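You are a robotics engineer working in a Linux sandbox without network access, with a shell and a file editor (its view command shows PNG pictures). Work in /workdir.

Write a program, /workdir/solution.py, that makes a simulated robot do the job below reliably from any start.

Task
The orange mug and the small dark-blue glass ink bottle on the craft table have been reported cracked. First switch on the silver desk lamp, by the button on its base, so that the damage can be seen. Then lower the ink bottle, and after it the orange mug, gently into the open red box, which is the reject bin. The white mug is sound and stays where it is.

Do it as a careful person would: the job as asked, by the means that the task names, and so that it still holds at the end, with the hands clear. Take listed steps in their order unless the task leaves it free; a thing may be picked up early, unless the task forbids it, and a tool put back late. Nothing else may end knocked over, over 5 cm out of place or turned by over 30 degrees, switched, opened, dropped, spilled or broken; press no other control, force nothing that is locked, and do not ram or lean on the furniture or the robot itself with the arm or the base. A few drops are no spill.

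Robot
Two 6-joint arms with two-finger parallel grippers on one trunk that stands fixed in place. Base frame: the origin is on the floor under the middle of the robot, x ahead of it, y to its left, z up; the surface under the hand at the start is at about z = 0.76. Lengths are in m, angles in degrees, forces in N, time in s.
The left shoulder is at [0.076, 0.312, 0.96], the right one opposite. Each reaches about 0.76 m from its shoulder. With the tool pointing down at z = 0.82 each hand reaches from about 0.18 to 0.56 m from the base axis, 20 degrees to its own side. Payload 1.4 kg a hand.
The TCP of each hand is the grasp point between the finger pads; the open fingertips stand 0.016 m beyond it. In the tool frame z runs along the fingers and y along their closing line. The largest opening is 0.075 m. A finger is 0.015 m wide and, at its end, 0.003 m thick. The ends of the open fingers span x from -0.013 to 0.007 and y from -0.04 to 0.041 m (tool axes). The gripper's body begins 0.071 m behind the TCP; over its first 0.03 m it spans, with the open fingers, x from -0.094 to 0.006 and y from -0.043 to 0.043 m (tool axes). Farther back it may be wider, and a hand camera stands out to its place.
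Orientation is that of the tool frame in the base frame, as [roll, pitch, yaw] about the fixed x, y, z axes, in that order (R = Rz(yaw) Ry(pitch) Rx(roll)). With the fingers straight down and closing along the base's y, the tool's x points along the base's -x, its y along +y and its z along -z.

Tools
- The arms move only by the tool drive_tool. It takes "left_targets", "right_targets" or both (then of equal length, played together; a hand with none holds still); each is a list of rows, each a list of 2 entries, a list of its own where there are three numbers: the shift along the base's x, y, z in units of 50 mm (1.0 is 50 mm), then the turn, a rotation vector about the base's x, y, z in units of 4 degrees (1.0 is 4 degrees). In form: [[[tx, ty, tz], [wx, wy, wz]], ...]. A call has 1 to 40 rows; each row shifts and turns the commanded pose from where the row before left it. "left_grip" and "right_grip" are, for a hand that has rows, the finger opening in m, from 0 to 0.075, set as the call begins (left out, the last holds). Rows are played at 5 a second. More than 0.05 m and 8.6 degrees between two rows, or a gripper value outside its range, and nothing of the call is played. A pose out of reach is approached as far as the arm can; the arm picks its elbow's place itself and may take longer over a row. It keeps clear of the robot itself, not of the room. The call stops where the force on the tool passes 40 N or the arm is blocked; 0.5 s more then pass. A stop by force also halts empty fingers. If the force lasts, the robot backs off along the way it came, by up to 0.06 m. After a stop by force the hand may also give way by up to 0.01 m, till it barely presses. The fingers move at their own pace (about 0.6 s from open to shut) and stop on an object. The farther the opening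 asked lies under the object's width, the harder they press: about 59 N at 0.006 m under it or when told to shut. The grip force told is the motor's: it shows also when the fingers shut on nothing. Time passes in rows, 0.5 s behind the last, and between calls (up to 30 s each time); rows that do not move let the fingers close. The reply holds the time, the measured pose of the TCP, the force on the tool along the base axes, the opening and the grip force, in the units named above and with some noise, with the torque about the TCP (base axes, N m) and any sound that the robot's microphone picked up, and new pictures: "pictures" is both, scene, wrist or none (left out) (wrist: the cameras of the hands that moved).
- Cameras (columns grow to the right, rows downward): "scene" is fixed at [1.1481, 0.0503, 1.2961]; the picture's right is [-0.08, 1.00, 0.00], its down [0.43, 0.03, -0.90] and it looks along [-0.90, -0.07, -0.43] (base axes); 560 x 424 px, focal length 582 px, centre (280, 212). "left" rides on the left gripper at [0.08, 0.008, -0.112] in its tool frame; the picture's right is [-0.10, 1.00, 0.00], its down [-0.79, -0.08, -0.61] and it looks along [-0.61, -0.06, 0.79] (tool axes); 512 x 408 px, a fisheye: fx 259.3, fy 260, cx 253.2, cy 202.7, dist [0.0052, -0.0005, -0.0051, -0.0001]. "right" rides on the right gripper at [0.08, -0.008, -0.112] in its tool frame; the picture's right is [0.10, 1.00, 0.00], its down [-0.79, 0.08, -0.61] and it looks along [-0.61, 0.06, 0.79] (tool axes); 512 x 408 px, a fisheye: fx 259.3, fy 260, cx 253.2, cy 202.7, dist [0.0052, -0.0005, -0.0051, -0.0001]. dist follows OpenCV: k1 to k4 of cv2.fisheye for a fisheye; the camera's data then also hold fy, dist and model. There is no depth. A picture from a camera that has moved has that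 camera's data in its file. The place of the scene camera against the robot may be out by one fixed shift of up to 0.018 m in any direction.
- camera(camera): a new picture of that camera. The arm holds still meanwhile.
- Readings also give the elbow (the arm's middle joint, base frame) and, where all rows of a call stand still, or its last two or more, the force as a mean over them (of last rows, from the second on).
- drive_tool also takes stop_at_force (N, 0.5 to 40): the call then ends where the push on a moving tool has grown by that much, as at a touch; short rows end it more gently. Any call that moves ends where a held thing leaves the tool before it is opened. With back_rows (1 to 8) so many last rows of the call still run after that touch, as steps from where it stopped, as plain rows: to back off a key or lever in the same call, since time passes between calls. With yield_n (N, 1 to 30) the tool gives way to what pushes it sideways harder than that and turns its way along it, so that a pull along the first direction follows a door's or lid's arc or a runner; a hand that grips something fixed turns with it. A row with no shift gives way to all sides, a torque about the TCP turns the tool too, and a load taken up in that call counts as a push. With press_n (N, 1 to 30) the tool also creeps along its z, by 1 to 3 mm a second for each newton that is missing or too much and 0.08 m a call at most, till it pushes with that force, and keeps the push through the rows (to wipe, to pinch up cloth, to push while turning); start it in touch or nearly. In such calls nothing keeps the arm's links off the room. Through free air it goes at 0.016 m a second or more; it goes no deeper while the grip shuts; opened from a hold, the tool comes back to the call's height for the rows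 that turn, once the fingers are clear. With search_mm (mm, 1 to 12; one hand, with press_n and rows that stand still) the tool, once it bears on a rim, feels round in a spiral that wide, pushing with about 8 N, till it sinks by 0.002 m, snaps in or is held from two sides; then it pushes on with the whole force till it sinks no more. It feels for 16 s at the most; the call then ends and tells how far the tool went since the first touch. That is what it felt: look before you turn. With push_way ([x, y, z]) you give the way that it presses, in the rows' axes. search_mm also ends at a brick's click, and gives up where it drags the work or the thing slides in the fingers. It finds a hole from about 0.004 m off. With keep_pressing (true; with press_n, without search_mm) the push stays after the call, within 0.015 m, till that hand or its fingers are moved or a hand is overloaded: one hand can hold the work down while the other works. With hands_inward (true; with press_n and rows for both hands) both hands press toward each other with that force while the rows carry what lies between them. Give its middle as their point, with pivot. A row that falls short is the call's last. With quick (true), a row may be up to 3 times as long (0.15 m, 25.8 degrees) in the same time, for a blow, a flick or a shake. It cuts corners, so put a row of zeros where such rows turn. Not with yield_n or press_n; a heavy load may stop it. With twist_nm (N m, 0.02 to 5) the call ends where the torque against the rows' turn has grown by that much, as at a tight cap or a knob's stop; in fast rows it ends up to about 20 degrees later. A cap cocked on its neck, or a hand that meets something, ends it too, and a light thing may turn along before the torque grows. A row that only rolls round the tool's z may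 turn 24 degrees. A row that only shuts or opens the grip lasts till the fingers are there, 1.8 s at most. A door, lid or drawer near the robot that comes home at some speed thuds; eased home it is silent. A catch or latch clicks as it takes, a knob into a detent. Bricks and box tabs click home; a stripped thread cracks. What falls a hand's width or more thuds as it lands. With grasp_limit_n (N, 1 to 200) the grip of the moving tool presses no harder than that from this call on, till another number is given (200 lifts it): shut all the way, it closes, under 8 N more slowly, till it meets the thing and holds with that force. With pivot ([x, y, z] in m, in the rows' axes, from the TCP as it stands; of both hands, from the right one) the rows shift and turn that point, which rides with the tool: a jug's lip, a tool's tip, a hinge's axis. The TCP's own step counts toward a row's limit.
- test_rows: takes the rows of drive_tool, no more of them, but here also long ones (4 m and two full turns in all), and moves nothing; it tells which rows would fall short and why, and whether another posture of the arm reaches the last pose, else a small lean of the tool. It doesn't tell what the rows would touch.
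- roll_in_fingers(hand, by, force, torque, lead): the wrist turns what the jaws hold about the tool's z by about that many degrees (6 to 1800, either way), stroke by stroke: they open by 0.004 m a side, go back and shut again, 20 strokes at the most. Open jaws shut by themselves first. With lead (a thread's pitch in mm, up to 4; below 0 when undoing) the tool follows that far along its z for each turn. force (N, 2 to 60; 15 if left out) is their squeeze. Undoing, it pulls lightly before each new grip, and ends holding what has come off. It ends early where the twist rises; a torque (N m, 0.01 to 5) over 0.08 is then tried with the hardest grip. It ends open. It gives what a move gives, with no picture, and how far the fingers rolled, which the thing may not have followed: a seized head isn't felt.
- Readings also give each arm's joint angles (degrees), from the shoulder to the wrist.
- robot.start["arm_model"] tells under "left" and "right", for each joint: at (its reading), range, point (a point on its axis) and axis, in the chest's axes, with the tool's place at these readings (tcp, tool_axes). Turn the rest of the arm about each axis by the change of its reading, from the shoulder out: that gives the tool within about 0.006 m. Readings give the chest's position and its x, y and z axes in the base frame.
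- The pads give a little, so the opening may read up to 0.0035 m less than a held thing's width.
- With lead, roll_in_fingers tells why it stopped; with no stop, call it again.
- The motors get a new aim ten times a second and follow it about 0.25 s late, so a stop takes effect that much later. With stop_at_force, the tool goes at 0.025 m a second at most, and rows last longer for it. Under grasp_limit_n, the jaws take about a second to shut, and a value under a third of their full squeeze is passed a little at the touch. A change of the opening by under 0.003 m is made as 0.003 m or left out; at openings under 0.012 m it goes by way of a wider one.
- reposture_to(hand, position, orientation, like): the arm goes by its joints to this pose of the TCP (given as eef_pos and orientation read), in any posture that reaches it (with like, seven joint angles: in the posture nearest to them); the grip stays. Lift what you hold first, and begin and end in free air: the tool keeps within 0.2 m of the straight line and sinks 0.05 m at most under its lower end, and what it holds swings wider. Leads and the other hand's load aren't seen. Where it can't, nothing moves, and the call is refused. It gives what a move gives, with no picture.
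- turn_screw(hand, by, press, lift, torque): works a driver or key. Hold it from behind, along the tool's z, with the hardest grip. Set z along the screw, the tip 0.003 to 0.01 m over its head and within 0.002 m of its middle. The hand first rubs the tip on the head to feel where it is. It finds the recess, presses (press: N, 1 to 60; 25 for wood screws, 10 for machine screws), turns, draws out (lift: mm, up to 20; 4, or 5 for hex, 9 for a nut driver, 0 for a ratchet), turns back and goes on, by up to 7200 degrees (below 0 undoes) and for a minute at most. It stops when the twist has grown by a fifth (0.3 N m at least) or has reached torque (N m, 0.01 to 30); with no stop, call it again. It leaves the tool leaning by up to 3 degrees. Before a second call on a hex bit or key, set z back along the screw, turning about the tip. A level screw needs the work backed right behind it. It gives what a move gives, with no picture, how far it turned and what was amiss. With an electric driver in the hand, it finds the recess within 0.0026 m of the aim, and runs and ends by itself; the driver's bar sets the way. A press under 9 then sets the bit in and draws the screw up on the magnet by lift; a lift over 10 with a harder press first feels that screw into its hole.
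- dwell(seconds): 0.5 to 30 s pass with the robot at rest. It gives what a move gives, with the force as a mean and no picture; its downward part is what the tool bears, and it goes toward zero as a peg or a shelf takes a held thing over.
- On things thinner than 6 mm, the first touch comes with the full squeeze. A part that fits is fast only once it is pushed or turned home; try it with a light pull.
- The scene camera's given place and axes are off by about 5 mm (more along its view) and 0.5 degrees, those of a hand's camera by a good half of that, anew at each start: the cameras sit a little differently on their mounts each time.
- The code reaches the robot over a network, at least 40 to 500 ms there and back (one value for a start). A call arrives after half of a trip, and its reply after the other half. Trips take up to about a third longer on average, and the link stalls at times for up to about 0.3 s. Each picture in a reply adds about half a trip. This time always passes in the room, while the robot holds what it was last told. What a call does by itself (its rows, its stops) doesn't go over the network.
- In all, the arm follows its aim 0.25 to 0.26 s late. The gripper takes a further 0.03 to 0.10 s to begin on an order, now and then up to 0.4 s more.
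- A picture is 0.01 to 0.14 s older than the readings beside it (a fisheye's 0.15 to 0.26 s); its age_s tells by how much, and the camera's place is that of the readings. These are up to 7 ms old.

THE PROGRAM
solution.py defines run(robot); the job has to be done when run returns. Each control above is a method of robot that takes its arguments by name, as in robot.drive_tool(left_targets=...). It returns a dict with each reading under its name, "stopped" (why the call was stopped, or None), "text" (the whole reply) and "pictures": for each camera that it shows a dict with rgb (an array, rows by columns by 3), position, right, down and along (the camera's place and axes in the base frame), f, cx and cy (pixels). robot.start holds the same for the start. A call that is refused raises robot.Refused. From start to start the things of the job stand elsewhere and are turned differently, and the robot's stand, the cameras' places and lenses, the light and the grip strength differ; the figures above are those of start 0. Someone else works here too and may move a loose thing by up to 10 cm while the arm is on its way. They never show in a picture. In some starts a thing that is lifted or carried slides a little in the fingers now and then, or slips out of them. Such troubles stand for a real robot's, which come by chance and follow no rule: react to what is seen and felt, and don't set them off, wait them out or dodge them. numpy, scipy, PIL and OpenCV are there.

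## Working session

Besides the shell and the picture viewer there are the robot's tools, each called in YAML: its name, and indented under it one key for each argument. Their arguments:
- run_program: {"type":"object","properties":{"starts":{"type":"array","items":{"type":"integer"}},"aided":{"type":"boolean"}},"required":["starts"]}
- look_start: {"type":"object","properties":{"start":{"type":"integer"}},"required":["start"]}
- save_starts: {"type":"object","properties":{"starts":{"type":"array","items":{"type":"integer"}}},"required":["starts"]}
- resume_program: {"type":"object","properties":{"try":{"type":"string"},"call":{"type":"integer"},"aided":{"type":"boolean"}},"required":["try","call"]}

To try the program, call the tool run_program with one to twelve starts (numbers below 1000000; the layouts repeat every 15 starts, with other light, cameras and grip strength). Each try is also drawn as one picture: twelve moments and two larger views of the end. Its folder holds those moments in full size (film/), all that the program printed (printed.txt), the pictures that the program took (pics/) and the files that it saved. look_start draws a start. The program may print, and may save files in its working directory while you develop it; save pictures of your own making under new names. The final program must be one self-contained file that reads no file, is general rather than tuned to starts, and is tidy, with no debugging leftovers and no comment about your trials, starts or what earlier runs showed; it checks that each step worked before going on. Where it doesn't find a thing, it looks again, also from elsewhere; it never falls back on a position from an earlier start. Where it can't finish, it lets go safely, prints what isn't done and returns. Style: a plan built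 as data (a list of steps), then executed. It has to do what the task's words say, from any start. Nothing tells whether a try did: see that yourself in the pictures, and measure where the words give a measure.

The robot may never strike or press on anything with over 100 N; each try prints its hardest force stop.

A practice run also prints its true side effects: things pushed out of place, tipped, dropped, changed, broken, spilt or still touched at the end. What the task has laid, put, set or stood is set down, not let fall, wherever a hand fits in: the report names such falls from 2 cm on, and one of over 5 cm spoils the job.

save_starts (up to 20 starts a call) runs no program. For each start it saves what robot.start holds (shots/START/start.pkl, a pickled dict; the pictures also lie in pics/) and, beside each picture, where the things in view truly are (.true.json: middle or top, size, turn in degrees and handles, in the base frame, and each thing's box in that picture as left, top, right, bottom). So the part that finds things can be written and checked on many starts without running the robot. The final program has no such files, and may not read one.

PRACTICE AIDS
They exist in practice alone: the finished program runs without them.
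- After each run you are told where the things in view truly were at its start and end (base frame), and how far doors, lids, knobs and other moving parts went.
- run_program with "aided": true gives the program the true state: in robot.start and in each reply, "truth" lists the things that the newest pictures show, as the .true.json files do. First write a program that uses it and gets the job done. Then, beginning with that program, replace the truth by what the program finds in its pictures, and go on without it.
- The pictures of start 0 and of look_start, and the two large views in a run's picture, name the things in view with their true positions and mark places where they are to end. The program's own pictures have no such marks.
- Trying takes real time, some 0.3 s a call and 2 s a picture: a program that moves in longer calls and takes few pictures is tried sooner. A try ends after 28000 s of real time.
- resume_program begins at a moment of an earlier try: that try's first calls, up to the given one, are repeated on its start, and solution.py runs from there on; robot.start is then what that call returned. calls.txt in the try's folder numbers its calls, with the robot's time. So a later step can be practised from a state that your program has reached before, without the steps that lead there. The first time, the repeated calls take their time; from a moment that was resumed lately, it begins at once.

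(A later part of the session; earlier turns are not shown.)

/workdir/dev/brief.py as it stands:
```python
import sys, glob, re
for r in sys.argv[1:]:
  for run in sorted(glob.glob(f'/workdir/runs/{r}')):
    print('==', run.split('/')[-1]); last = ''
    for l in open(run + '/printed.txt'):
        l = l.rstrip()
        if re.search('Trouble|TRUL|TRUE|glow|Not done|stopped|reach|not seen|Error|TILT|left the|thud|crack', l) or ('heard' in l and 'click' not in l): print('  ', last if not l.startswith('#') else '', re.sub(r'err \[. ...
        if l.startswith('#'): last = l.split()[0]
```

run_program:
  starts: [0,1,2,4]
  aided: true

```text
start 0: the program ran to its end; ended at 265 s after 159 calls; force stops 0; side effects: none; picture: runs/011_start0/film.png
truly, at the start (base frame, m): desk lamp switch middle [0.453, 0.227, 0.782], slid to -0.0 (shut 0.0, open 0.002); blue ink bottle middle [0.42, 0.06, 0.794], turned -90.0 degrees; open gift box middle [0.466, -0.138, 0.8], turned 173.0 degrees; gift mug middle [0.523, 0.052, 0.805], turned -167.0 degrees; transfer mug middle [0.499, -0.34, 0.805], turned 0.0 degrees; roll of washi tape middle [0.65, -0.28, 0.767], turned -90.0 degrees; roll of washi tape middle [0.65, -0.18, 0.767], turned -90.0 degrees; roll of washi tape middle [0.68, -0.23, 0.767], turned -90.0 degrees; memo pad middle [0.69, -0.4, 0.764], turned -91.0 degrees; lid middle [0.42, 0.06, 0.823], turned -90.0 degrees; desk lamp middle [0.5, 0.299, 0.988], turned -180.0 degrees; marker pen middle [0.64, -0.04, 0.769], turned -82.0 degrees; memo pad middle [0.7, -0.51, 0.764], turned -94.0 degrees
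truly, at the end (base frame, m): desk lamp switch middle [0.452, 0.234, 0.782], slid to -0.0 (shut 0.0, open 0.002); blue ink bottle middle [0.428, -0.144, 0.798], turned -92.0 degrees; open gift box middle [0.466, -0.138, 0.8], turned 173.0 degrees; gift mug middle [0.483, -0.104, 0.809], turned 151.0 degrees; lid middle [0.428, -0.144, 0.827], turned -92.0 degrees; desk lamp middle [0.501, 0.304, 0.988], turned 178.0 degrees; transfer mug middle [0.499, -0.34, 0.805], turned 0.0 degrees
truly, parts that move: desk lamp switch slides from 0 (shut) to 2 (open) mm: -0 at the start, -0 to 1 on the way, -0 at the end
 -0.15   0.935] off [ 1.8 -0.   4.3] gap 0.0073 F [-7.7, -3.4, -4.4] q3 61 sag [-1.4 -0.2 -0.6] foot 102.9 
#143 t=241.4 r move<settle<home_in at [ 0.502 -0.15   0.932] off [-0.1 -0.5  0.6] gap 0.0073 F [-1.1, 0.6, -1.3] q3 62 sag [-1.3 -0.1 -0.6] foot 99.5 
#144   LOOK r err [ 2.  -2.5  1. ] [ 2. -3.  5.] bottle(7,-5,-0) box(6,-5,1) HELD mug [ 3. -6.  3.] tilt 0/0.0 in tool [21. 35. 67.] 0.2s
      plan [ 0.502 -0.15   0.836] heading 4 lean 20 room 14 0.4s
#145 t=244.1 r move<descend<lower_into_box at [ 0.501 -0.15   0.908] off [-1.3 -0.3  2.1] gap 0.0073 F [0.0, 1.2, -1.0] q3 67 sag [-1.2 -0.2 -0.6] foot 75.6 
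#146 t=246.1 r move<descend<lower_into_box at [ 0.5   -0.151  0.882] off [-1.4 -1.4  1.8] gap 0.0073 F [-1.9, -0.6, -0.6] q3 72 sag [-1.1 -0.2 -0.7] foot 49.5 
#147 t=247.9 r move<descend<lower_into_box at [ 0.501 -0.15   0.856] off [-0.5 -0.3  1.4] gap 0.0073 F [0.0, 1.3, -0.4] q3 75 sag [-1.  -0.4 -0.7] foot 23.3 
#148   LOOK r err [ 2.4 -2.5  1. ] [ 4. -3.  4.] bottle(7,-5,0) box(6,-5,1) 0.2s
#149 t=250.7 r move<set_down<lower_into_box at [ 0.502 -0.15   0.839] off [-0.5  0.5  2.9] gap 0.0073 F [1.2, -0.2, 0.8] q3 78 sag [-0.9 -0.5 -0.7] foot 6.9 
#150 t=252.6 r push<set_down<lower_into_box at [ 0.502 -0.15   0.839]  gap 0.0073 F [0.1, 0.1, 4.8] q3 78 sag [-0.1  0.3 -0.1] foot 6.2 
#151 t=254.2 r push<set_down<lower_into_box at [ 0.502 -0.15   0.839]  gap 0.0073 F [1.0, 0.4, 0.8] q3 78 sag [-0.1  0.3 -0.1] foot 7.0 
      TRUE before release box [ 466. -138.  760.] tilt 0.0 mug [ 500. -113.  764.] tilt 0.0 bottle [ 428. -144.  764.] tilt 0.0
#153 t=256.6 r grip<_g<set_down at [ 0.501 -0.15   0.839]  gap 0.0233 F [2.1, 1.2, 0.6] q3 78 sag [-0.1  0.3 -0.1]  
      TRUE after box [ 466. -138.  760.] tilt 0.0 mug [ 500. -113.  764.] tilt 0.0 bottle [ 428. -144.  764.] tilt 0.0
#155 t=259.7 r move<rise<set_down at [ 0.501 -0.15   0.908] off [-0.1  0.3 -1.7] gap 0.0233 F [0.4, -0.1, -2.0] q3 66 sag [-0.1  0.3 -0.1]  
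#156 t=261.9 r move<travel<inspect_box at [ 0.433 -0.156  0.978] off [-1.6  0.9 -2.2] gap 0.0748 F [0.6, -0.3, -2.1] q3 66 sag [-0.3  0.5 -0.3]  
#157   LOOK r err [ 2.2 -2.5  0.8] [ 3. -5.  4.] bottle(6,-5,0) box(5,-5,1) mug(6,-3,1) 0.2s
Done: lower the orange mug into the red box
#158 t=265.2 r move<travel<lookout at [ 0.229 -0.193  1.049] off [-1.2 -2.8 -1.1] gap 0.0748 F [2.6, 1.0, 2.6] q3 100 sag [-0.2  0.3 -0.2]  
#159   LOOK r err [ 2.1 -2.3  1.3] [-2. -3.  3.] bottle(6,-5,0) box(6,-5,1) mug(5,-3,1) 0.2s
Done: take the hands clear

start 1: the program ran to its end; ended at 200 s after 109 calls; force stops 0; side effects: none; picture: runs/011_start1/film.png
truly, at the start (base frame, m): desk lamp switch middle [0.403, 0.177, 0.782], slid to -0.0 (shut 0.0, open 0.002); blue ink bottle middle [0.37, 0.01, 0.794], turned -90.0 degrees; open gift box middle [0.432, -0.226, 0.8], turned 176.0 degrees; gift mug middle [0.509, 0.03, 0.805], turned 0.0 degrees; desk lamp middle [0.45, 0.249, 0.988], turned 180.0 degrees; lid middle [0.37, 0.01, 0.823], turned -90.0 degrees; transfer mug middle [0.449, -0.39, 0.805], turned 0.0 degrees; invitation box middle [0.635, 0.2, 0.766], turned -93.0 degrees; marker pen middle [0.59, -0.09, 0.769], turned -82.0 degrees; glue stick middle [0.61, 0.03, 0.808], turned -90.0 degrees
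truly, at the end (base frame, m): desk lamp switch middle [0.403, 0.177, 0.782], slid to -0.0 (shut 0.0, open 0.002); blue ink bottle middle [0.393, -0.21, 0.798], turned -130.0 degrees; open gift box middle [0.432, -0.226, 0.8], turned 176.0 degrees; gift mug middle [0.475, -0.21, 0.809], turned -64.0 degrees; lid middle [0.393, -0.21, 0.827], turned -130.0 degrees; desk lamp middle [0.45, 0.249, 0.988], turned 180.0 degrees; transfer mug middle [0.449, -0.39, 0.805], turned 0.0 degrees
truly, parts that move: desk lamp switch slides from 0 (shut) to 2 (open) mm: -0 at the start, -0 to 1.4 on the way, -0 at the end
settle<home_in at [ 0.455 -0.223  0.937] off [3.2 0.8 2.4] gap 0.0068 F [1.2, -0.4, -1.2] q3 85 sag [-0.5 -1.8  0.1] foot 101.3 
#93 t=170.4 r move<settle<home_in at [ 0.453 -0.223  0.936] off [1.9 0.9 1.3] gap 0.0068 F [3.9, 1.5, -1.6] q3 85 sag [-0.5 -1.6  0.1] foot 100.3 
#94   LOOK r err [1.2 0.1 0.4] [ 5. -3.  1.] bottle(7,-6,-0) box(7,-5,1) HELD mug [ 5. -3.  3.] tilt 1/3.0 in tool [23. 35. 71.] 0.2s
      plan [ 0.451 -0.223  0.84 ] heading -33 lean 19 room 11 0.4s
#95 t=173.7 r move<descend<lower_into_box at [ 0.453 -0.225  0.912] off [-0.1 -0.1  2. ] gap 0.0068 F [0.8, -0.6, -1.1] q3 90 sag [-0.5 -1.5  0.1] foot 75.6 
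#96 t=175.8 r move<descend<lower_into_box at [ 0.452 -0.225  0.885] off [-0.7 -0.8  1.5] gap 0.0068 F [0.4, 0.1, -1.2] q3 94 sag [-0.4 -1.5  0. ] foot 49.3 
#97 t=177.9 r move<descend<lower_into_box at [ 0.452 -0.222  0.859] off [1.1 0.8 1.5] gap 0.0068 F [-0.3, -1.6, -1.0] q3 97 sag [-0.4 -1.5 -0. ] foot 23.5 
#98   LOOK r err [0.9 0.  0.5] [ 6. -5.  0.] bottle(7,-6,-0) box(7,-6,1) 0.2s
#99 t=181.3 r move<set_down<lower_into_box at [ 0.454 -0.223  0.842] off [1.3 0.4 1.9] gap 0.0068 F [0.7, -0.6, 0.8] q3 99 sag [-0.4 -1.4 -0.1] foot 5.9 
#100 t=183.5 r push<set_down<lower_into_box at [ 0.454 -0.225  0.842]  gap 0.0068 F [1.9, 0.4, 3.3] q3 99 sag [ 0.2 -0.5  0.3] foot 5.4 
#101 t=185.4 r push<set_down<lower_into_box at [ 0.454 -0.225  0.842]  gap 0.0068 F [-1.2, 0.1, -0.1] q3 99 sag [ 0.2 -0.5  0.3] foot 6.1 
      TRUE before release box [ 432. -226.  760.] tilt 0.0 mug [ 467. -193.  764.] tilt 2.0 bottle [ 393. -210.  764.] tilt 0.0
#103 t=188.4 r grip<_g<set_down at [ 0.454 -0.225  0.842]  gap 0.0229 F [-1.2, -0.1, 1.0] q3 99 sag [ 0.2 -0.5  0.3]  
      TRUE after box [ 432. -226.  760.] tilt 0.0 mug [ 466. -192.  764.] tilt 0.0 bottle [ 393. -210.  764.] tilt 0.0
#105 t=191.9 r move<rise<set_down at [ 0.454 -0.225  0.909] off [ 0.1  0.  -0.9] gap 0.0229 F [-0.9, 0.5, -2.6] q3 89 sag [ 0.2 -0.5  0.3]  
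#106 t=195.5 r move<travel<inspect_box at [ 0.399 -0.24   0.981] off [-0.8 -0.9  1.2] gap 0.075 F [-0.6, 0.5, -1.6] q3 88 sag [ 0.2 -0.6  0.3]  
#107   LOOK r err [ 1.2 -0.1  0.6] [ 4. -2.  3.] bottle(6,-6,0) box(7,-6,1) mug(8,-5,0) 0.2s
Done: lower the orange mug into the red box
#108 t=199.2 r move<travel<lookout at [ 0.231 -0.19   1.056] off [0.8 0.  5.8] gap 0.075 F [2.0, -0.2, 0.8] q3 100 sag [ 0.2 -0.5  0.2]  
#109   LOOK r err [1.3 0.3 0.2] [-2. -4.  3.] bottle(6,-6,0) box(6,-6,1) mug(8,-6,0) 0.1s
Done: take the hands clear

start 2: the program ran to its end; ended at 135 s after 81 calls; force stops 0; side effects: none; picture: runs/011_start2/film.png
truly, at the start (base frame, m): desk lamp switch middle [0.353, 0.127, 0.782], slid to -0.0 (shut 0.0, open 0.002); blue ink bottle middle [0.32, -0.04, 0.794], turned -90.0 degrees; open gift box middle [0.314, -0.239, 0.8], turned -53.0 degrees; gift mug middle [0.459, -0.02, 0.805], turned 0.0 degrees; lid middle [0.32, -0.04, 0.823], turned -90.0 degrees; transfer mug middle [0.399, -0.44, 0.805], turned 0.0 degrees; marker pen middle [0.54, -0.14, 0.769], turned -82.0 degrees; desk lamp middle [0.4, 0.199, 0.988], turned 180.0 degrees; roll of washi tape middle [0.55, -0.28, 0.767], turned -90.0 degrees; glue stick middle [0.56, -0.02, 0.808], turned -90.0 degrees; pencil middle [0.585, -0.14, 0.764], turned -95.0 degrees; roll of washi tape middle [0.58, -0.33, 0.767], turned -90.0 degrees; roll of washi tape middle [0.55, -0.38, 0.767], turned -90.0 degrees; pulp coaster middle [0.57, 0.5, 0.761], turned -90.0 degrees
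truly, at the end (base frame, m): desk lamp switch middle [0.353, 0.127, 0.782], slid to -0.0 (shut 0.0, open 0.002); blue ink bottle middle [0.28, -0.214, 0.798], turned -159.0 degrees; open gift box middle [0.314, -0.239, 0.8], turned -53.0 degrees; gift mug middle [0.315, -0.264, 0.809], turned 59.0 degrees; lid middle [0.28, -0.214, 0.827], turned -159.0 degrees; desk lamp middle [0.4, 0.199, 0.988], turned 180.0 degrees; transfer mug middle [0.399, -0.44, 0.805], turned 0.0 degrees; pulp coaster middle [0.57, 0.5, 0.761], turned -90.0 degrees; invitation box middle [0.6, 0.32, 0.766], turned -91.0 degrees; marker pen middle [0.54, -0.14, 0.769], turned -82.0 degrees; roll of washi tape middle [0.55, -0.28, 0.767], turned -90.0 degrees; glue stick middle [0.56, -0.02, 0.808], turned -90.0 degrees
truly, parts that move: desk lamp switch slides from 0 (shut) to 2 (open) mm: -0 at the start, -0 to 1.7 on the way, -0 at the end
-3.1, -0.6, -4.4] q3 116 sag [-0.5 -0.5 -0.3] foot 98.8 
#64   LOOK r err [-3.6  1.7  0.4] [-1. -3. -0.] box(2,-0,0) HELD mug [ 3. -2.  4.] tilt 1/2.0 in tool [22. 35. 68.] 0.1s
      plan [ 0.337 -0.286  0.838] heading 87 lean 19 room 11 0.3s
#65 t=108.6 r move<descend<lower_into_box at [ 0.342 -0.286  0.907] off [ 0.  -0.6 -0.6] gap 0.0068 F [0.4, 0.2, -1.3] q3 121 sag [-0.5 -0.5 -0.1] foot 72.9 
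#66 t=110.5 r move<descend<lower_into_box at [ 0.342 -0.286  0.881] off [ 2.3 -0.6 -0.7] gap 0.0068 F [-1.0, 0.7, -1.0] q3 126 sag [-0.4 -0.6  0.1] foot 46.9 
#67 t=112.3 r move<descend<lower_into_box at [ 0.337 -0.286  0.856] off [ 0.7 -0.1  0.8] gap 0.0068 F [0.1, -0.2, 0.2] q3 130 sag [-0.5 -0.5  0.2] foot 22.6 
#68   LOOK r err [-3.6  1.9  0.5] [ 0. -3. -0.] box(2,-0,0) 0.1s
#69 t=115.0 r move<set_down<lower_into_box at [ 0.339 -0.286  0.842] off [ 0.7 -0.2  3.8] gap 0.0068 F [1.0, 0.3, 2.5] q3 132 sag [-0.5 -0.5  0.2] foot 7.7 
#70 t=116.4 r push<set_down<lower_into_box at [ 0.339 -0.286  0.841]  gap 0.0068 F [-0.8, -0.4, 4.4] q3 132 sag [ 0.1 -0.  -0.1] foot 7.2 
#71 t=117.9 r push<set_down<lower_into_box at [ 0.339 -0.284  0.842]  gap 0.0068 F [-0.1, -0.2, 0.4] q3 132 sag [ 0.1 -0.  -0.1] foot 7.8 
      TRUE before release box [ 314. -239.  760.] tilt 0.0 mug [ 305. -280.  764.] tilt 1.0 bottle [ 280. -214.  764.] tilt 0.0
#73 t=120.2 r grip<_g<set_down at [ 0.339 -0.285  0.842]  gap 0.0227 F [-0.4, -1.0, 0.4] q3 132 sag [ 0.1 -0.  -0.1]  
      TRUE after box [ 314. -239.  760.] tilt 0.0 mug [ 305. -281.  764.] tilt 0.0 bottle [ 280. -214.  764.] tilt 0.0
#75 t=123.0 r move<rise<set_down at [ 0.338 -0.285  0.91 ] off [-1.1 -0.4  0. ] gap 0.0227 F [-0.5, 0.4, -2.1] q3 122 sag [ 0.1 -0.  -0.1]  
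#76 t=127.5 r move<travel<inspect_box at [ 0.278 -0.249  0.98 ] off [ 0.3 -0.   0.3] gap 0.0749 F [-0.1, -0.6, -1.8] q3 116 sag [ 0.1 -0.  -0.1]  
#77   LOOK r err [-3.4  1.3  0.3] [ 4. -6.  2.] bottle(3,-1,-0) box(2,-1,0) 0.2s
#78 t=131.0 r move<travel<inspect_box at [ 0.315 -0.24   0.979] off [-1.3  0.  -1. ] gap 0.0749 F [-5.2, -0.8, -3.8] q3 110 sag [ 0.1 -0.  -0.1]  
#79   LOOK r err [-3.2  1.1  0.4] [ 3. -7.  1.] bottle(2,-1,-0) box(2,-1,0) mug(3,-0,1) 0.1s
Done: lower the orange mug into the red box
#80 t=134.8 r move<travel<lookout at [ 0.229 -0.19   1.051] off [-1.   0.3  1. ] gap 0.0749 F [0.9, -0.7, -1.8] q3 103 sag [ 0.1 -0.  -0.2]  
#81   LOOK r err [-3.4 -0.   0.5] [ 8. -9.  1.] bottle(3,-1,-0) box(2,-0,1) mug(4,-1,1) 0.1s
Done: take the hands clear

start 4: the program ran to its end; ended at 344 s after 266 calls; force stops 0; side effects: none; picture: runs/011_start4/film.png
truly, at the start (base frame, m): desk lamp switch middle [0.453, 0.227, 0.782], slid to -0.0 (shut 0.0, open 0.002); blue ink bottle middle [0.42, 0.06, 0.794], turned -90.0 degrees; open gift box middle [0.455, -0.15, 0.8], turned 43.0 degrees; gift mug middle [0.559, 0.08, 0.805], turned 0.0 degrees; transfer mug middle [0.499, -0.34, 0.805], turned 0.0 degrees; roll of washi tape middle [0.65, -0.28, 0.767], turned -90.0 degrees; roll of washi tape middle [0.65, -0.18, 0.767], turned -90.0 degrees; roll of washi tape middle [0.68, -0.23, 0.767], turned -90.0 degrees; memo pad middle [0.69, -0.4, 0.764], turned -91.0 degrees; lid middle [0.42, 0.06, 0.823], turned -90.0 degrees; desk lamp middle [0.5, 0.299, 0.988], turned -180.0 degrees; marker pen middle [0.64, -0.04, 0.769], turned -82.0 degrees; memo pad middle [0.7, -0.51, 0.764], turned -94.0 degrees; pencil middle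 [0.685, -0.04, 0.764], turned -95.0 degrees; wooden gift tag middle [0.83, -0.3, 0.762], turned -94.0 degrees
truly, at the end (base frame, m): desk lamp switch middle [0.453, 0.227, 0.782], slid to -0.0 (shut 0.0, open 0.002); blue ink bottle middle [0.427, -0.168, 0.798], turned -85.0 degrees; open gift box middle [0.455, -0.15, 0.8], turned 43.0 degrees; gift mug middle [0.478, -0.109, 0.809], turned -26.0 degrees; lid middle [0.427, -0.168, 0.827], turned -85.0 degrees; desk lamp middle [0.5, 0.299, 0.988], turned -180.0 degrees; transfer mug middle [0.499, -0.34, 0.805], turned 0.0 degrees
truly, parts that move: desk lamp switch slides from 0 (shut) to 2 (open) mm: -0 at the start, -0 to 1.3 on the way, -0 at the end
36  0.936] off [ 0.6 -0.6  4.1] gap 0.0072 F [-2.9, -2.0, -3.5] q3 92 sag [-1.7 -0.  -1.7] foot 102.8 
#250 t=321.2 r move<settle<home_in at [ 0.464 -0.135  0.934] off [0.6 0.3 2.7] gap 0.0072 F [-0.1, 1.4, -0.5] q3 92 sag [-1.6 -0.  -1.7] foot 101.5 
#251   LOOK r err [-2.  -0.1  3. ] [ 1. -4.  1.] bottle(5,-5,0) box(4,-4,0) HELD mug [ 2. -5.  3.] tilt 1/1.0 in tool [36. 32. 63.] 0.2s
      plan [ 0.463 -0.135  0.837] heading 3 lean 29 room 11 0.5s
#252 t=323.8 r move<descend<lower_into_box at [ 0.464 -0.137  0.91 ] off [-0.5 -1.6  2.3] gap 0.0072 F [-0.1, 0.2, -0.5] q3 97 sag [-1.5 -0.1 -1.6] foot 76.9 
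#253 t=325.5 r move<descend<lower_into_box at [ 0.463 -0.135  0.883] off [-0.9 -0.4  1.8] gap 0.0072 F [0.4, -0.1, -0.9] q3 100 sag [-1.4 -0.1 -1.7] foot 50.2 
#254 t=327.3 r move<descend<lower_into_box at [ 0.463 -0.135  0.856] off [-0.3  0.1  1.8] gap 0.0072 F [-0.6, 0.1, -0.8] q3 104 sag [-1.3 -0.2 -1.7] foot 23.5 
#255   LOOK r err [-2.2 -0.4  3. ] [ 3. -5. -1.] bottle(5,-5,0) box(4,-4,1) 0.2s
#256 t=329.8 r move<set_down<lower_into_box at [ 0.465 -0.136  0.838] off [0.1 0.7 0.9] gap 0.0072 F [0.1, -1.0, -0.8] q3 106 sag [-1.2 -0.3 -1.6] foot 4.9 
#257 t=331.8 r push<set_down<lower_into_box at [ 0.465 -0.137  0.837]  gap 0.0072 F [2.5, 0.4, 5.2] q3 106 sag [-0.5  0.6 -0.2] foot 3.9 
#258 t=333.4 r push<set_down<lower_into_box at [ 0.466 -0.137  0.838]  gap 0.0072 F [2.3, 2.1, 0.1] q3 106 sag [-0.5  0.6 -0.2] foot 4.8 
      TRUE before release box [ 455. -150.  760.] tilt 0.0 mug [ 460. -100.  764.] tilt 0.0 bottle [ 427. -168.  764.] tilt 0.0
#260 t=335.4 r grip<_g<set_down at [ 0.466 -0.137  0.838]  gap 0.0232 F [2.2, 1.0, 0.7] q3 106 sag [-0.5  0.6 -0.2]  
      TRUE after box [ 455. -150.  760.] tilt 0.0 mug [ 460. -100.  764.] tilt 0.0 bottle [ 427. -168.  764.] tilt 0.0
#262 t=338.3 r move<rise<set_down at [ 0.465 -0.138  0.908] off [-0.8 -0.7 -1.5] gap 0.0232 F [-0.2, -1.3, -1.8] q3 97 sag [-0.5  0.6 -0.2]  
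#263 t=340.6 r move<travel<inspect_box at [ 0.421 -0.167  0.981] off [-0.8  0.1  0.8] gap 0.075 F [-5.5, -1.0, -1.8] q3 75 sag [-0.5  0.5 -0.1]  
#264   LOOK r err [-1.6 -0.6  3.3] [ 1. -2.  2.] bottle(5,-5,-0) box(4,-5,1) mug(5,-3,-2) 0.2s
Done: lower the orange mug into the red box
#265 t=343.7 r move<travel<lookout at [ 0.229 -0.19   1.047] off [-0.6  0.2 -2.9] gap 0.075 F [2.3, 1.4, 1.5] q3 102 sag [-0.5  0.5 -0.2]  
#266   LOOK r err [-1.4 -0.5  3. ] [-2. -4.  2.] bottle(5,-5,0) box(4,-5,1) mug(5,-3,-2) 0.2s
Done: take the hands clear
```

```bash
cd /workdir && python3 dev/brief.py '011_*' | cut -c1-220 | head -150
```

```text
== 011_start0
    #18   LOOK l  bottle(7,-5,0) box(7,-6,0) mug(2,-50,167) TRULYMOVED lamp [-1.  6.] 357deg 0.1s
   #18 Trouble (switch on the desk lamp): the lamp is not where it was
    #19 t=31.0 l move<travel<lookout at [0.274 0.264 0.946] off [10.7 -1.2 -1. ] gap 0.0  q3 142   out of reach
   #19 Trouble (switch on the desk lamp): the left hand was stopped on its way: out of reach
   #34 glow 214.32811 251.08049 True
   #60       TRUE before release box [ 466. -138.  760.] tilt 0.0 mug [542.  56. 760.] tilt 0.0 bottle [ 428. -144.  764.] tilt 1.0
   #62       TRUE after box [ 466. -138.  760.] tilt 0.0 mug [542.  56. 760.] tilt 0.0 bottle [ 428. -144.  764.] tilt 0.0
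   #89       TRUE before release box [ 466. -138.  760.] tilt 0.0 mug [ 500. -115.  765.] tilt 1.0 bottle [ 428. -144.  764.] tilt 0.0
   #91       TRUE after box [ 466. -138.  760.] tilt 0.0 mug [ 500. -114.  764.] tilt 0.0 bottle [ 428. -144.  764.] tilt 0.0
    #100 t=166.8 r move<travel<inspect_box at [ 0.481 -0.138  0.977] off [-28.8  -8.6  -3.3] gap 0.075  q3 36   out of reach
   #100 Trouble (lower the orange mug into the red box): the right hand was stopped on its way: out of reach
   #113 Trouble (lower the orange mug into the red box): the mug is not between the fingers
   #123 Trouble (lower the orange mug into the red box): the mug is not between the fingers
   #151       TRUE before release box [ 466. -138.  760.] tilt 0.0 mug [ 500. -113.  764.] tilt 0.0 bottle [ 428. -144.  764.] tilt 0.0
   #153       TRUE after box [ 466. -138.  760.] tilt 0.0 mug [ 500. -113.  764.] tilt 0.0 bottle [ 428. -144.  764.] tilt 0.0
== 011_start1
   #19 glow 196.83556 225.73708 True
   #33 glow 238.69008 200.40546 True
   #46 glow 163.10954 227.85031 True
   #70       TRUE before release box [ 432. -226.  760.] tilt 0.0 mug [490.  30. 760.] tilt 0.0 bottle [ 393. -210.  764.] tilt 0.0
   #72       TRUE after box [ 432. -226.  760.] tilt 0.0 mug [490.  30. 760.] tilt 0.0 bottle [ 393. -210.  764.] tilt 0.0
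   #101       TRUE before release box [ 432. -226.  760.] tilt 0.0 mug [ 467. -193.  764.] tilt 2.0 bottle [ 393. -210.  764.] tilt 0.0
   #103       TRUE after box [ 432. -226.  760.] tilt 0.0 mug [ 466. -192.  764.] tilt 0.0 bottle [ 393. -210.  764.] tilt 0.0
== 011_start2
   #19 glow 187.18797 232.96808 True
   #44       TRUE before release box [ 314. -239.  760.] tilt 0.0 mug [440. -20. 760.] tilt 0.0 bottle [ 280. -214.  764.] tilt 0.0
   #46       TRUE after box [ 314. -239.  760.] tilt 0.0 mug [440. -20. 760.] tilt 0.0 bottle [ 280. -215.  764.] tilt 0.0
   #71       TRUE before release box [ 314. -239.  760.] tilt 0.0 mug [ 305. -280.  764.] tilt 1.0 bottle [ 280. -214.  764.] tilt 0.0
   #73       TRUE after box [ 314. -239.  760.] tilt 0.0 mug [ 305. -281.  764.] tilt 0.0 bottle [ 280. -214.  764.] tilt 0.0
== 011_start4
   #22 glow 216.41605 220.48276 True
   #34 glow 228.89438 215.7179 True
   #46 glow 230.44696 211.1276 True
   #58 glow 221.2821 222.69417 True
   #70 glow 225.8501 222.56268 True
   #84 glow 225.99057 219.81348 True
   #84 Trouble (switch on the desk lamp): the lamp stays dark
   #99 glow 207.74548 221.85103 True
   #111 glow 229.36357 226.96451 True
   #123 glow 217.22633 230.17859 True
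   #130 Trouble (switch on the desk lamp): the lamp is not where it was
   #139 Trouble (switch on the desk lamp): the lamp is not where it was
   #155 glow 222.89865 219.33829 True
   #167 glow 209.48909 210.74084 True
   #174 Trouble (switch on the desk lamp): the lamp is not where it was
   #190 glow 218.34789 210.23285 True
   #203 glow 207.3989 231.48448 True
   #227       TRUE before release box [ 455. -150.  760.] tilt 0.0 mug [540.  80. 760.] tilt 0.0 bottle [ 427. -169.  764.] tilt 1.0
   #229       TRUE after box [ 455. -150.  760.] tilt 0.0 mug [540.  80. 760.] tilt 0.0 bottle [ 427. -168.  764.] tilt 0.0
   #258       TRUE before release box [ 455. -150.  760.] tilt 0.0 mug [ 460. -100.  764.] tilt 0.0 bottle [ 427. -168.  764.] tilt 0.0
   #260       TRUE after box [ 455. -150.  760.] tilt 0.0 mug [ 460. -100.  764.] tilt 0.0 bottle [ 427. -168.  764.] tilt 0.0
```

```bash
cd /workdir && cat src/f_job.py
```

```text
# ---------------------------------------------------------------- the steps

# Places to look from: position, heading and lean.
LOOKOUTS = {
    "left": [((0.27, 0.25, 0.97), -15, 36), ((0.26, 0.33, 0.97), -30, 36), ((0.27, 0.19, 1.0), 0, 32)],
    "right": [((0.23, -0.19, 1.05), 5, 14), ((0.33, -0.08, 1.03), 15, 25), ((0.26, -0.07, 1.05), 30, 15),
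              ((0.38, -0.24, 1.03), 35, 28), ((0.33, -0.26, 1.04), -10, 20), ((0.42, -0.12, 1.04), 15, 22)],
}
ABOVE_THINGS = TABLE + 0.15


class Job:
    def __init__(self, robot):
        self.left, self.right = Arm(robot, "left"), Arm(robot, "right")
        self.scene = Scene()
        self.taken_from = None

    def travel(self, arm, goal, at=None, **options):
        for pose in choose_route(self.scene, arm, goal, at):
            stop = arm.move(pose, 0.018 if arm.held else 0.028, **options)
            if stop:
                raise Trouble(f"the {arm.side} hand was stopped on its way: {stop}")

    def rise(self, arm, height=ABOVE_THINGS):
        """Straight up clear of the things, and toward the shoulder where the reach is short."""
        for _ in range(4):
            left = height - arm.pose.origin[2]
            if left < 0.012:
                return
            back = -yawed(arm.outward(arm.pose.origin))[:, 0]
            shifts = min(left, 0.05) * UP + np.outer(np.arange(0, 0.06, 0.005), back)
            poses = Pose(np.repeat(arm.pose.axes[None], len(shifts), 0), arm.pose.origin + shifts)
            slack = clearance(self.scene, arm, poses, arm.gap)[1]
            straight = np.argmax(slack > min(0.008, slack.max() - 0.001))
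            if straight == 0 and left > 0.05:
                top = arm.pose.shifted(left * UP)
                if clearance(self.scene, arm, Pose(top.axes[None], top.origin[None]), arm.gap)[1][0] > 0.008:
                    arm.move(top)
                    continue
            arm.move(poses.pick(straight))

    def descend(self, arm, goal):
        """Go down to a pose in short stages, so that anything in the way is met softly."""
        start = arm.pose
        step = start.step_to(goal)
        count = int(abs(step[5]) / 0.032) + 1
        for k in range(count):
            stage = start.moved(step * (k + 1) / count)
            if arm.move(stage) or arm.pose.origin[2] > stage.origin[2] + 0.011:
                raise Trouble(f"something is in the way of the {arm.side} hand")

    def lookout(self, arm, number):
        position, heading, lean = LOOKOUTS[arm.side][number]
        self.rise(arm)
        self.travel(arm, Pose(tool_axes(heading * DEG, lean * DEG), np.array(position)))
        return self.scene.look(arm)

    def seek(self, names):
        """Look from one place after another until these things have been seen."""
        for arm, missing in ((self.right, set(names) - {"lamp"}), (self.left, set(names) & {"lamp"})):
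            for number in range(len(LOOKOUTS[arm.side])):
                if missing:
                    missing -= self.lookout(arm, number)
            if missing:
                raise Trouble("cannot find the " + " or the ".join(sorted(missing)))

    def survey(self):
        uncalibrated = [arm for arm in (self.left, self.right) if not arm.calibrate_mount()]
        seen = set()
        for arm, number in ((self.right, 0), (self.right, 1), (self.left, 0)):
            seen |= self.lookout(arm, number)
            if arm in uncalibrated and arm.calibrate_mount():
                uncalibrated.remove(arm)
        self.seek(set(SHAPES) - seen)

    def home_in(self, arm, name, choose, stages, gap):
        """Come near the pose that choose() gives, through stages of (up, back, tolerance), looking
        and choosing anew at each, and beginning again if the thing has moved."""
        (goal, room), stage = choose(), 0
        for _ in range(len(stages) + 6):
            if room < -0.02:
                raise Trouble(f"the hand cannot get at the {name}")
            up, back, tolerance = stages[stage]
            offset = up * UP - back * yawed(arm.outward(goal.origin))[:, 0]
            if arm.distance(goal.shifted(offset)) > 0.08 or stage == 0:
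                self.travel(arm, goal.shifted(offset), grip=gap)
            elif arm.settle(goal.shifted(offset), 0.004):
                self.rise(arm)
                stage = 0
                continue
            if name not in self.scene.look(arm):
                raise Trouble(f"the {name} is not where it was")
            old, (goal, room) = goal, choose()
            change = np.linalg.norm(old.step_to(goal) * [0.05, 0.05, 0.05, 1, 1, 1])
            if change > 0.025:
                self.rise(arm, goal.origin[2] + stages[0][0])
                stage = 0
            elif change < tolerance:
                stage += 1
                if stage == len(stages):
                    if room < 0.001:
                        raise Trouble(f"there is no room for the hand at the {name}")
                    return goal
        raise Trouble(f"the hand does not come to rest over the {name}")

    def lamp_glow(self, arm):
        """Brightness and warmth of the table under the lamp's head."""
        view, reading = arm.view()
        lamp = self.scene.pose("lamp") @ Pose(yawed(LAMP_TURN), np.zeros(3))
        spots = lamp.points(grid(np.arange(-0.1, 0.1, 0.01), np.arange(0.1, 0.3, 0.01), [0]))
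        pixels = view.project((reading.moved(arm.error) @ arm.mount).inverse().points(spots))
        pixels = pixels[sample((~view.blind).astype(np.float32), pixels) > 0.99]
        if len(pixels) < 20:
            raise Trouble("cannot see the table under the lamp")
        return np.median(sample(view.rgb.mean(axis=2), pixels))

    def press(self, goal, hardest):
        """Set the fingertip on the button and push harder until it clicks; true if it did."""
        arm = self.left
        arm.sounds.clear()
        arm.settle(goal.shifted(0.008 * UP), 0.003)
        sag = arm.sag
        arm.move(goal, 0.004)
        arm.sag = sag
        for force in (2, 2, 4, 8, 13, 19, 26, 34):
            if arm.sounds or force > hardest:
                break
            arm.push(FINGERTIP, force)
            print("      tip", ((arm.pose.point(FINGERTIP) - goal.point(FINGERTIP)) * 1000).round(1))
            if np.linalg.norm((arm.pose.point(FINGERTIP) - goal.point(FINGERTIP))[:2]) > 0.012:
                break
        arm.push(FINGERTIP, 0)
        return any("click" in sound for sound in arm.sounds)

    def switch_on_lamp(self):
        arm, scene = self.left, self.scene
        self.rise(arm)
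        for hardest in (13, 19, 26, 34, 34, 34):
            goal = self.home_in(arm, "lamp", lambda: choose_press(scene, arm),
                                [(0.12, 0.1, 0.025), (0.06, 0.02, 0.01), (0.025, 0.0, 0.003)], 0.0)
            over = arm.pose
            dim = self.lamp_glow(arm)
            clicked = self.press(goal, hardest)
            arm.move(over)
            lit = self.lamp_glow(arm)
            print("glow", dim, lit, clicked)
            if lit > min(1.15 * dim, (dim + 255) / 2):
                self.park_left()
                return
        raise Trouble("the lamp stays dark")

    def park_left(self):
        arm = self.left
        self.rise(arm)
        position = arm.pivots[0] * [1, 1, 0] + [0.2, 0.1, 0.98]
        self.travel(arm, Pose(tool_axes(15 * DEG, 20 * DEG), position))

    def take(self, name):
        arm, scene, grip = self.right, self.scene, GRIPS[name]
        stages = [(grip.hover + 0.045, 0.04, 0.025), (grip.hover, 0.0, 0.005)]
        goal = self.home_in(arm, name, lambda: choose_grasp(scene, arm, name), stages, grip.opening)
        relative = scene.pose(name).origin - goal.origin
        self.descend(arm, goal)
        for _ in range(4):
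            arm.settle(goal, 0.004)
            if name not in scene.look(arm):
                raise Trouble(f"the {name} is not between the fingers")
            goal = Pose(goal.axes, scene.pose(name).origin - relative)
            off = goal.origin - arm.pose.origin
            if np.linalg.norm(off) < 0.005:
                break
            if np.linalg.norm(off[:2]) > 0.012:
                raise Trouble(f"the {name} has moved")
        else:
            raise Trouble(f"the fingers do not get round the {name}")
        arm.grip(0.0, grasp_limit_n=grip.force)
        if not grip.least_gap < arm.gap < grip.most_gap:
            arm.grip(grip.opening)
            raise Trouble(f"the fingers did not close on the {name}")
        self.taken_from = arm.pose
        arm.load(name, arm.pose.inverse() @ scene.pose(name))
        scene.known.discard(name)
        scene.loosen(arm.side, [0.5 * DEG] * 3 + [0.003] * 3)
        self.rise(arm, arm.pose.origin[2] + BOX_HEIGHT + 0.03)
        if name not in scene.look(arm):
            print("hold not seen")

    def foot_height(self):
        """How far the load's lowest point is above the table."""
        arm = self.right
        return (arm.pose @ arm.hold).points(load_balls(arm.held)[:, :3])[:, 2].min() - TABLE

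    def set_down(self, level):
        """Lower the load until it is felt to stand at this height, then let go and rise."""
        arm = self.right
        arm.move(arm.pose.shifted((level - self.foot_height()) * UP), 0.004)
        laden, arm.sag = arm.sag, arm.bare_sag
        for _ in range(4):
            if arm.push(arm.hold.origin, 2.5) < 0.003:
                break
        if self.foot_height() > level + 0.012:
            arm.sag = laden
            raise Trouble(f"something is in the way of the {arm.held}")
        arm.push(arm.hold.origin, 0)
        name, gap, pose = arm.held, release_gap(arm), arm.pose @ arm.hold
        arm.unload()
        arm.grip(gap)
        self.scene.restart(name, np.r_[pose.origin[:2], bearing(pose.axes[:, 0])], 0.01)
        self.rise(arm)

    def lower_into_box(self):
        arm, scene = self.right, self.scene
        stages = [(BOX_HEIGHT + 0.04, 0.03, 0.025), (BOX_HEIGHT + 0.015, 0.0, 0.005)]
        goal = self.home_in(arm, "box", lambda: choose_spot(scene, arm), stages, None)
        box = scene.pose("box")
        self.descend(arm, goal.shifted(0.018 * UP))
        arm.settle(goal.shifted(0.018 * UP), 0.005)
        if "box" in scene.look(arm, follow=False) and np.linalg.norm(scene.pose("box").origin - box.origin) > 0.012:
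            raise Trouble("the box has moved")
        self.set_down(BOX_WALL)

    def inspect_box(self, *names):
        """Look into the box from above; true if these things are seen in it."""
        arm, scene = self.right, self.scene
        missing = set(names)
        for turned, back in ((0, 0.04), (40, 0.0), (-40, 0.0), (0, -0.04)):
            middle = scene.pose("box").origin
            heading = arm.outward(middle)
            position = middle + 0.22 * UP - back * yawed(heading)[:, 0]
            self.rise(arm)
            self.travel(arm, Pose(tool_axes(heading + turned * DEG, 12 * DEG), position), grip=OPEN)
            missing -= scene.look(arm)
            if not missing:
                return all(scene.in_box(name) for name in names)
        return False

    def put_in_box(self, name):
        if self.right.held != name:
            self.take(name)
        self.lower_into_box()
        if not self.inspect_box(name):
            raise Trouble(f"the {name} is not seen in the box")

    def clear_hands(self):
        self.lookout(self.right, 0)

    def recover(self, names):
        """After trouble: get clear and look at the things anew."""
        for arm in (self.left, self.right):
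            self.rise(arm, ABOVE_THINGS + 0.05 * bool(arm.held))
        self.seek(set(names) - {self.right.held})

    def let_go(self):
        arm = self.right
        if arm.held:
            self.travel(arm, self.taken_from.shifted(0.1 * UP))
            arm.move(self.taken_from.shifted(0.02 * UP))
            self.set_down(self.foot_height() - 0.02)


Step = namedtuple("Step", "task action arguments needs")
PLAN = [
    Step("find the things on the table", Job.survey, (), ()),
    Step("switch on the desk lamp", Job.switch_on_lamp, (), ("lamp",)),
    Step("lower the ink bottle into the red box", Job.put_in_box, ("bottle",), ("bottle", "box")),
    Step("lower the orange mug into the red box", Job.put_in_box, ("mug",), ("mug", "box")),
    Step("take the hands clear", Job.clear_hands, (), ()),
]
TRIES = 5


def run(robot):
    job = Job(robot)
    for number, step in enumerate(PLAN):
        for attempt in range(TRIES):
            try:
                if attempt:
                    job.recover(step.needs)
                step.action(job, *step.arguments)
                print("Done:", step.task)
                break
            except (Trouble, robot.Refused) as trouble:
                print(f"Trouble ({step.task}): {trouble}")
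        else:
            job.let_go()
            print("Not done:", "; ".join(s.task for s in PLAN[number:]))
            return
```

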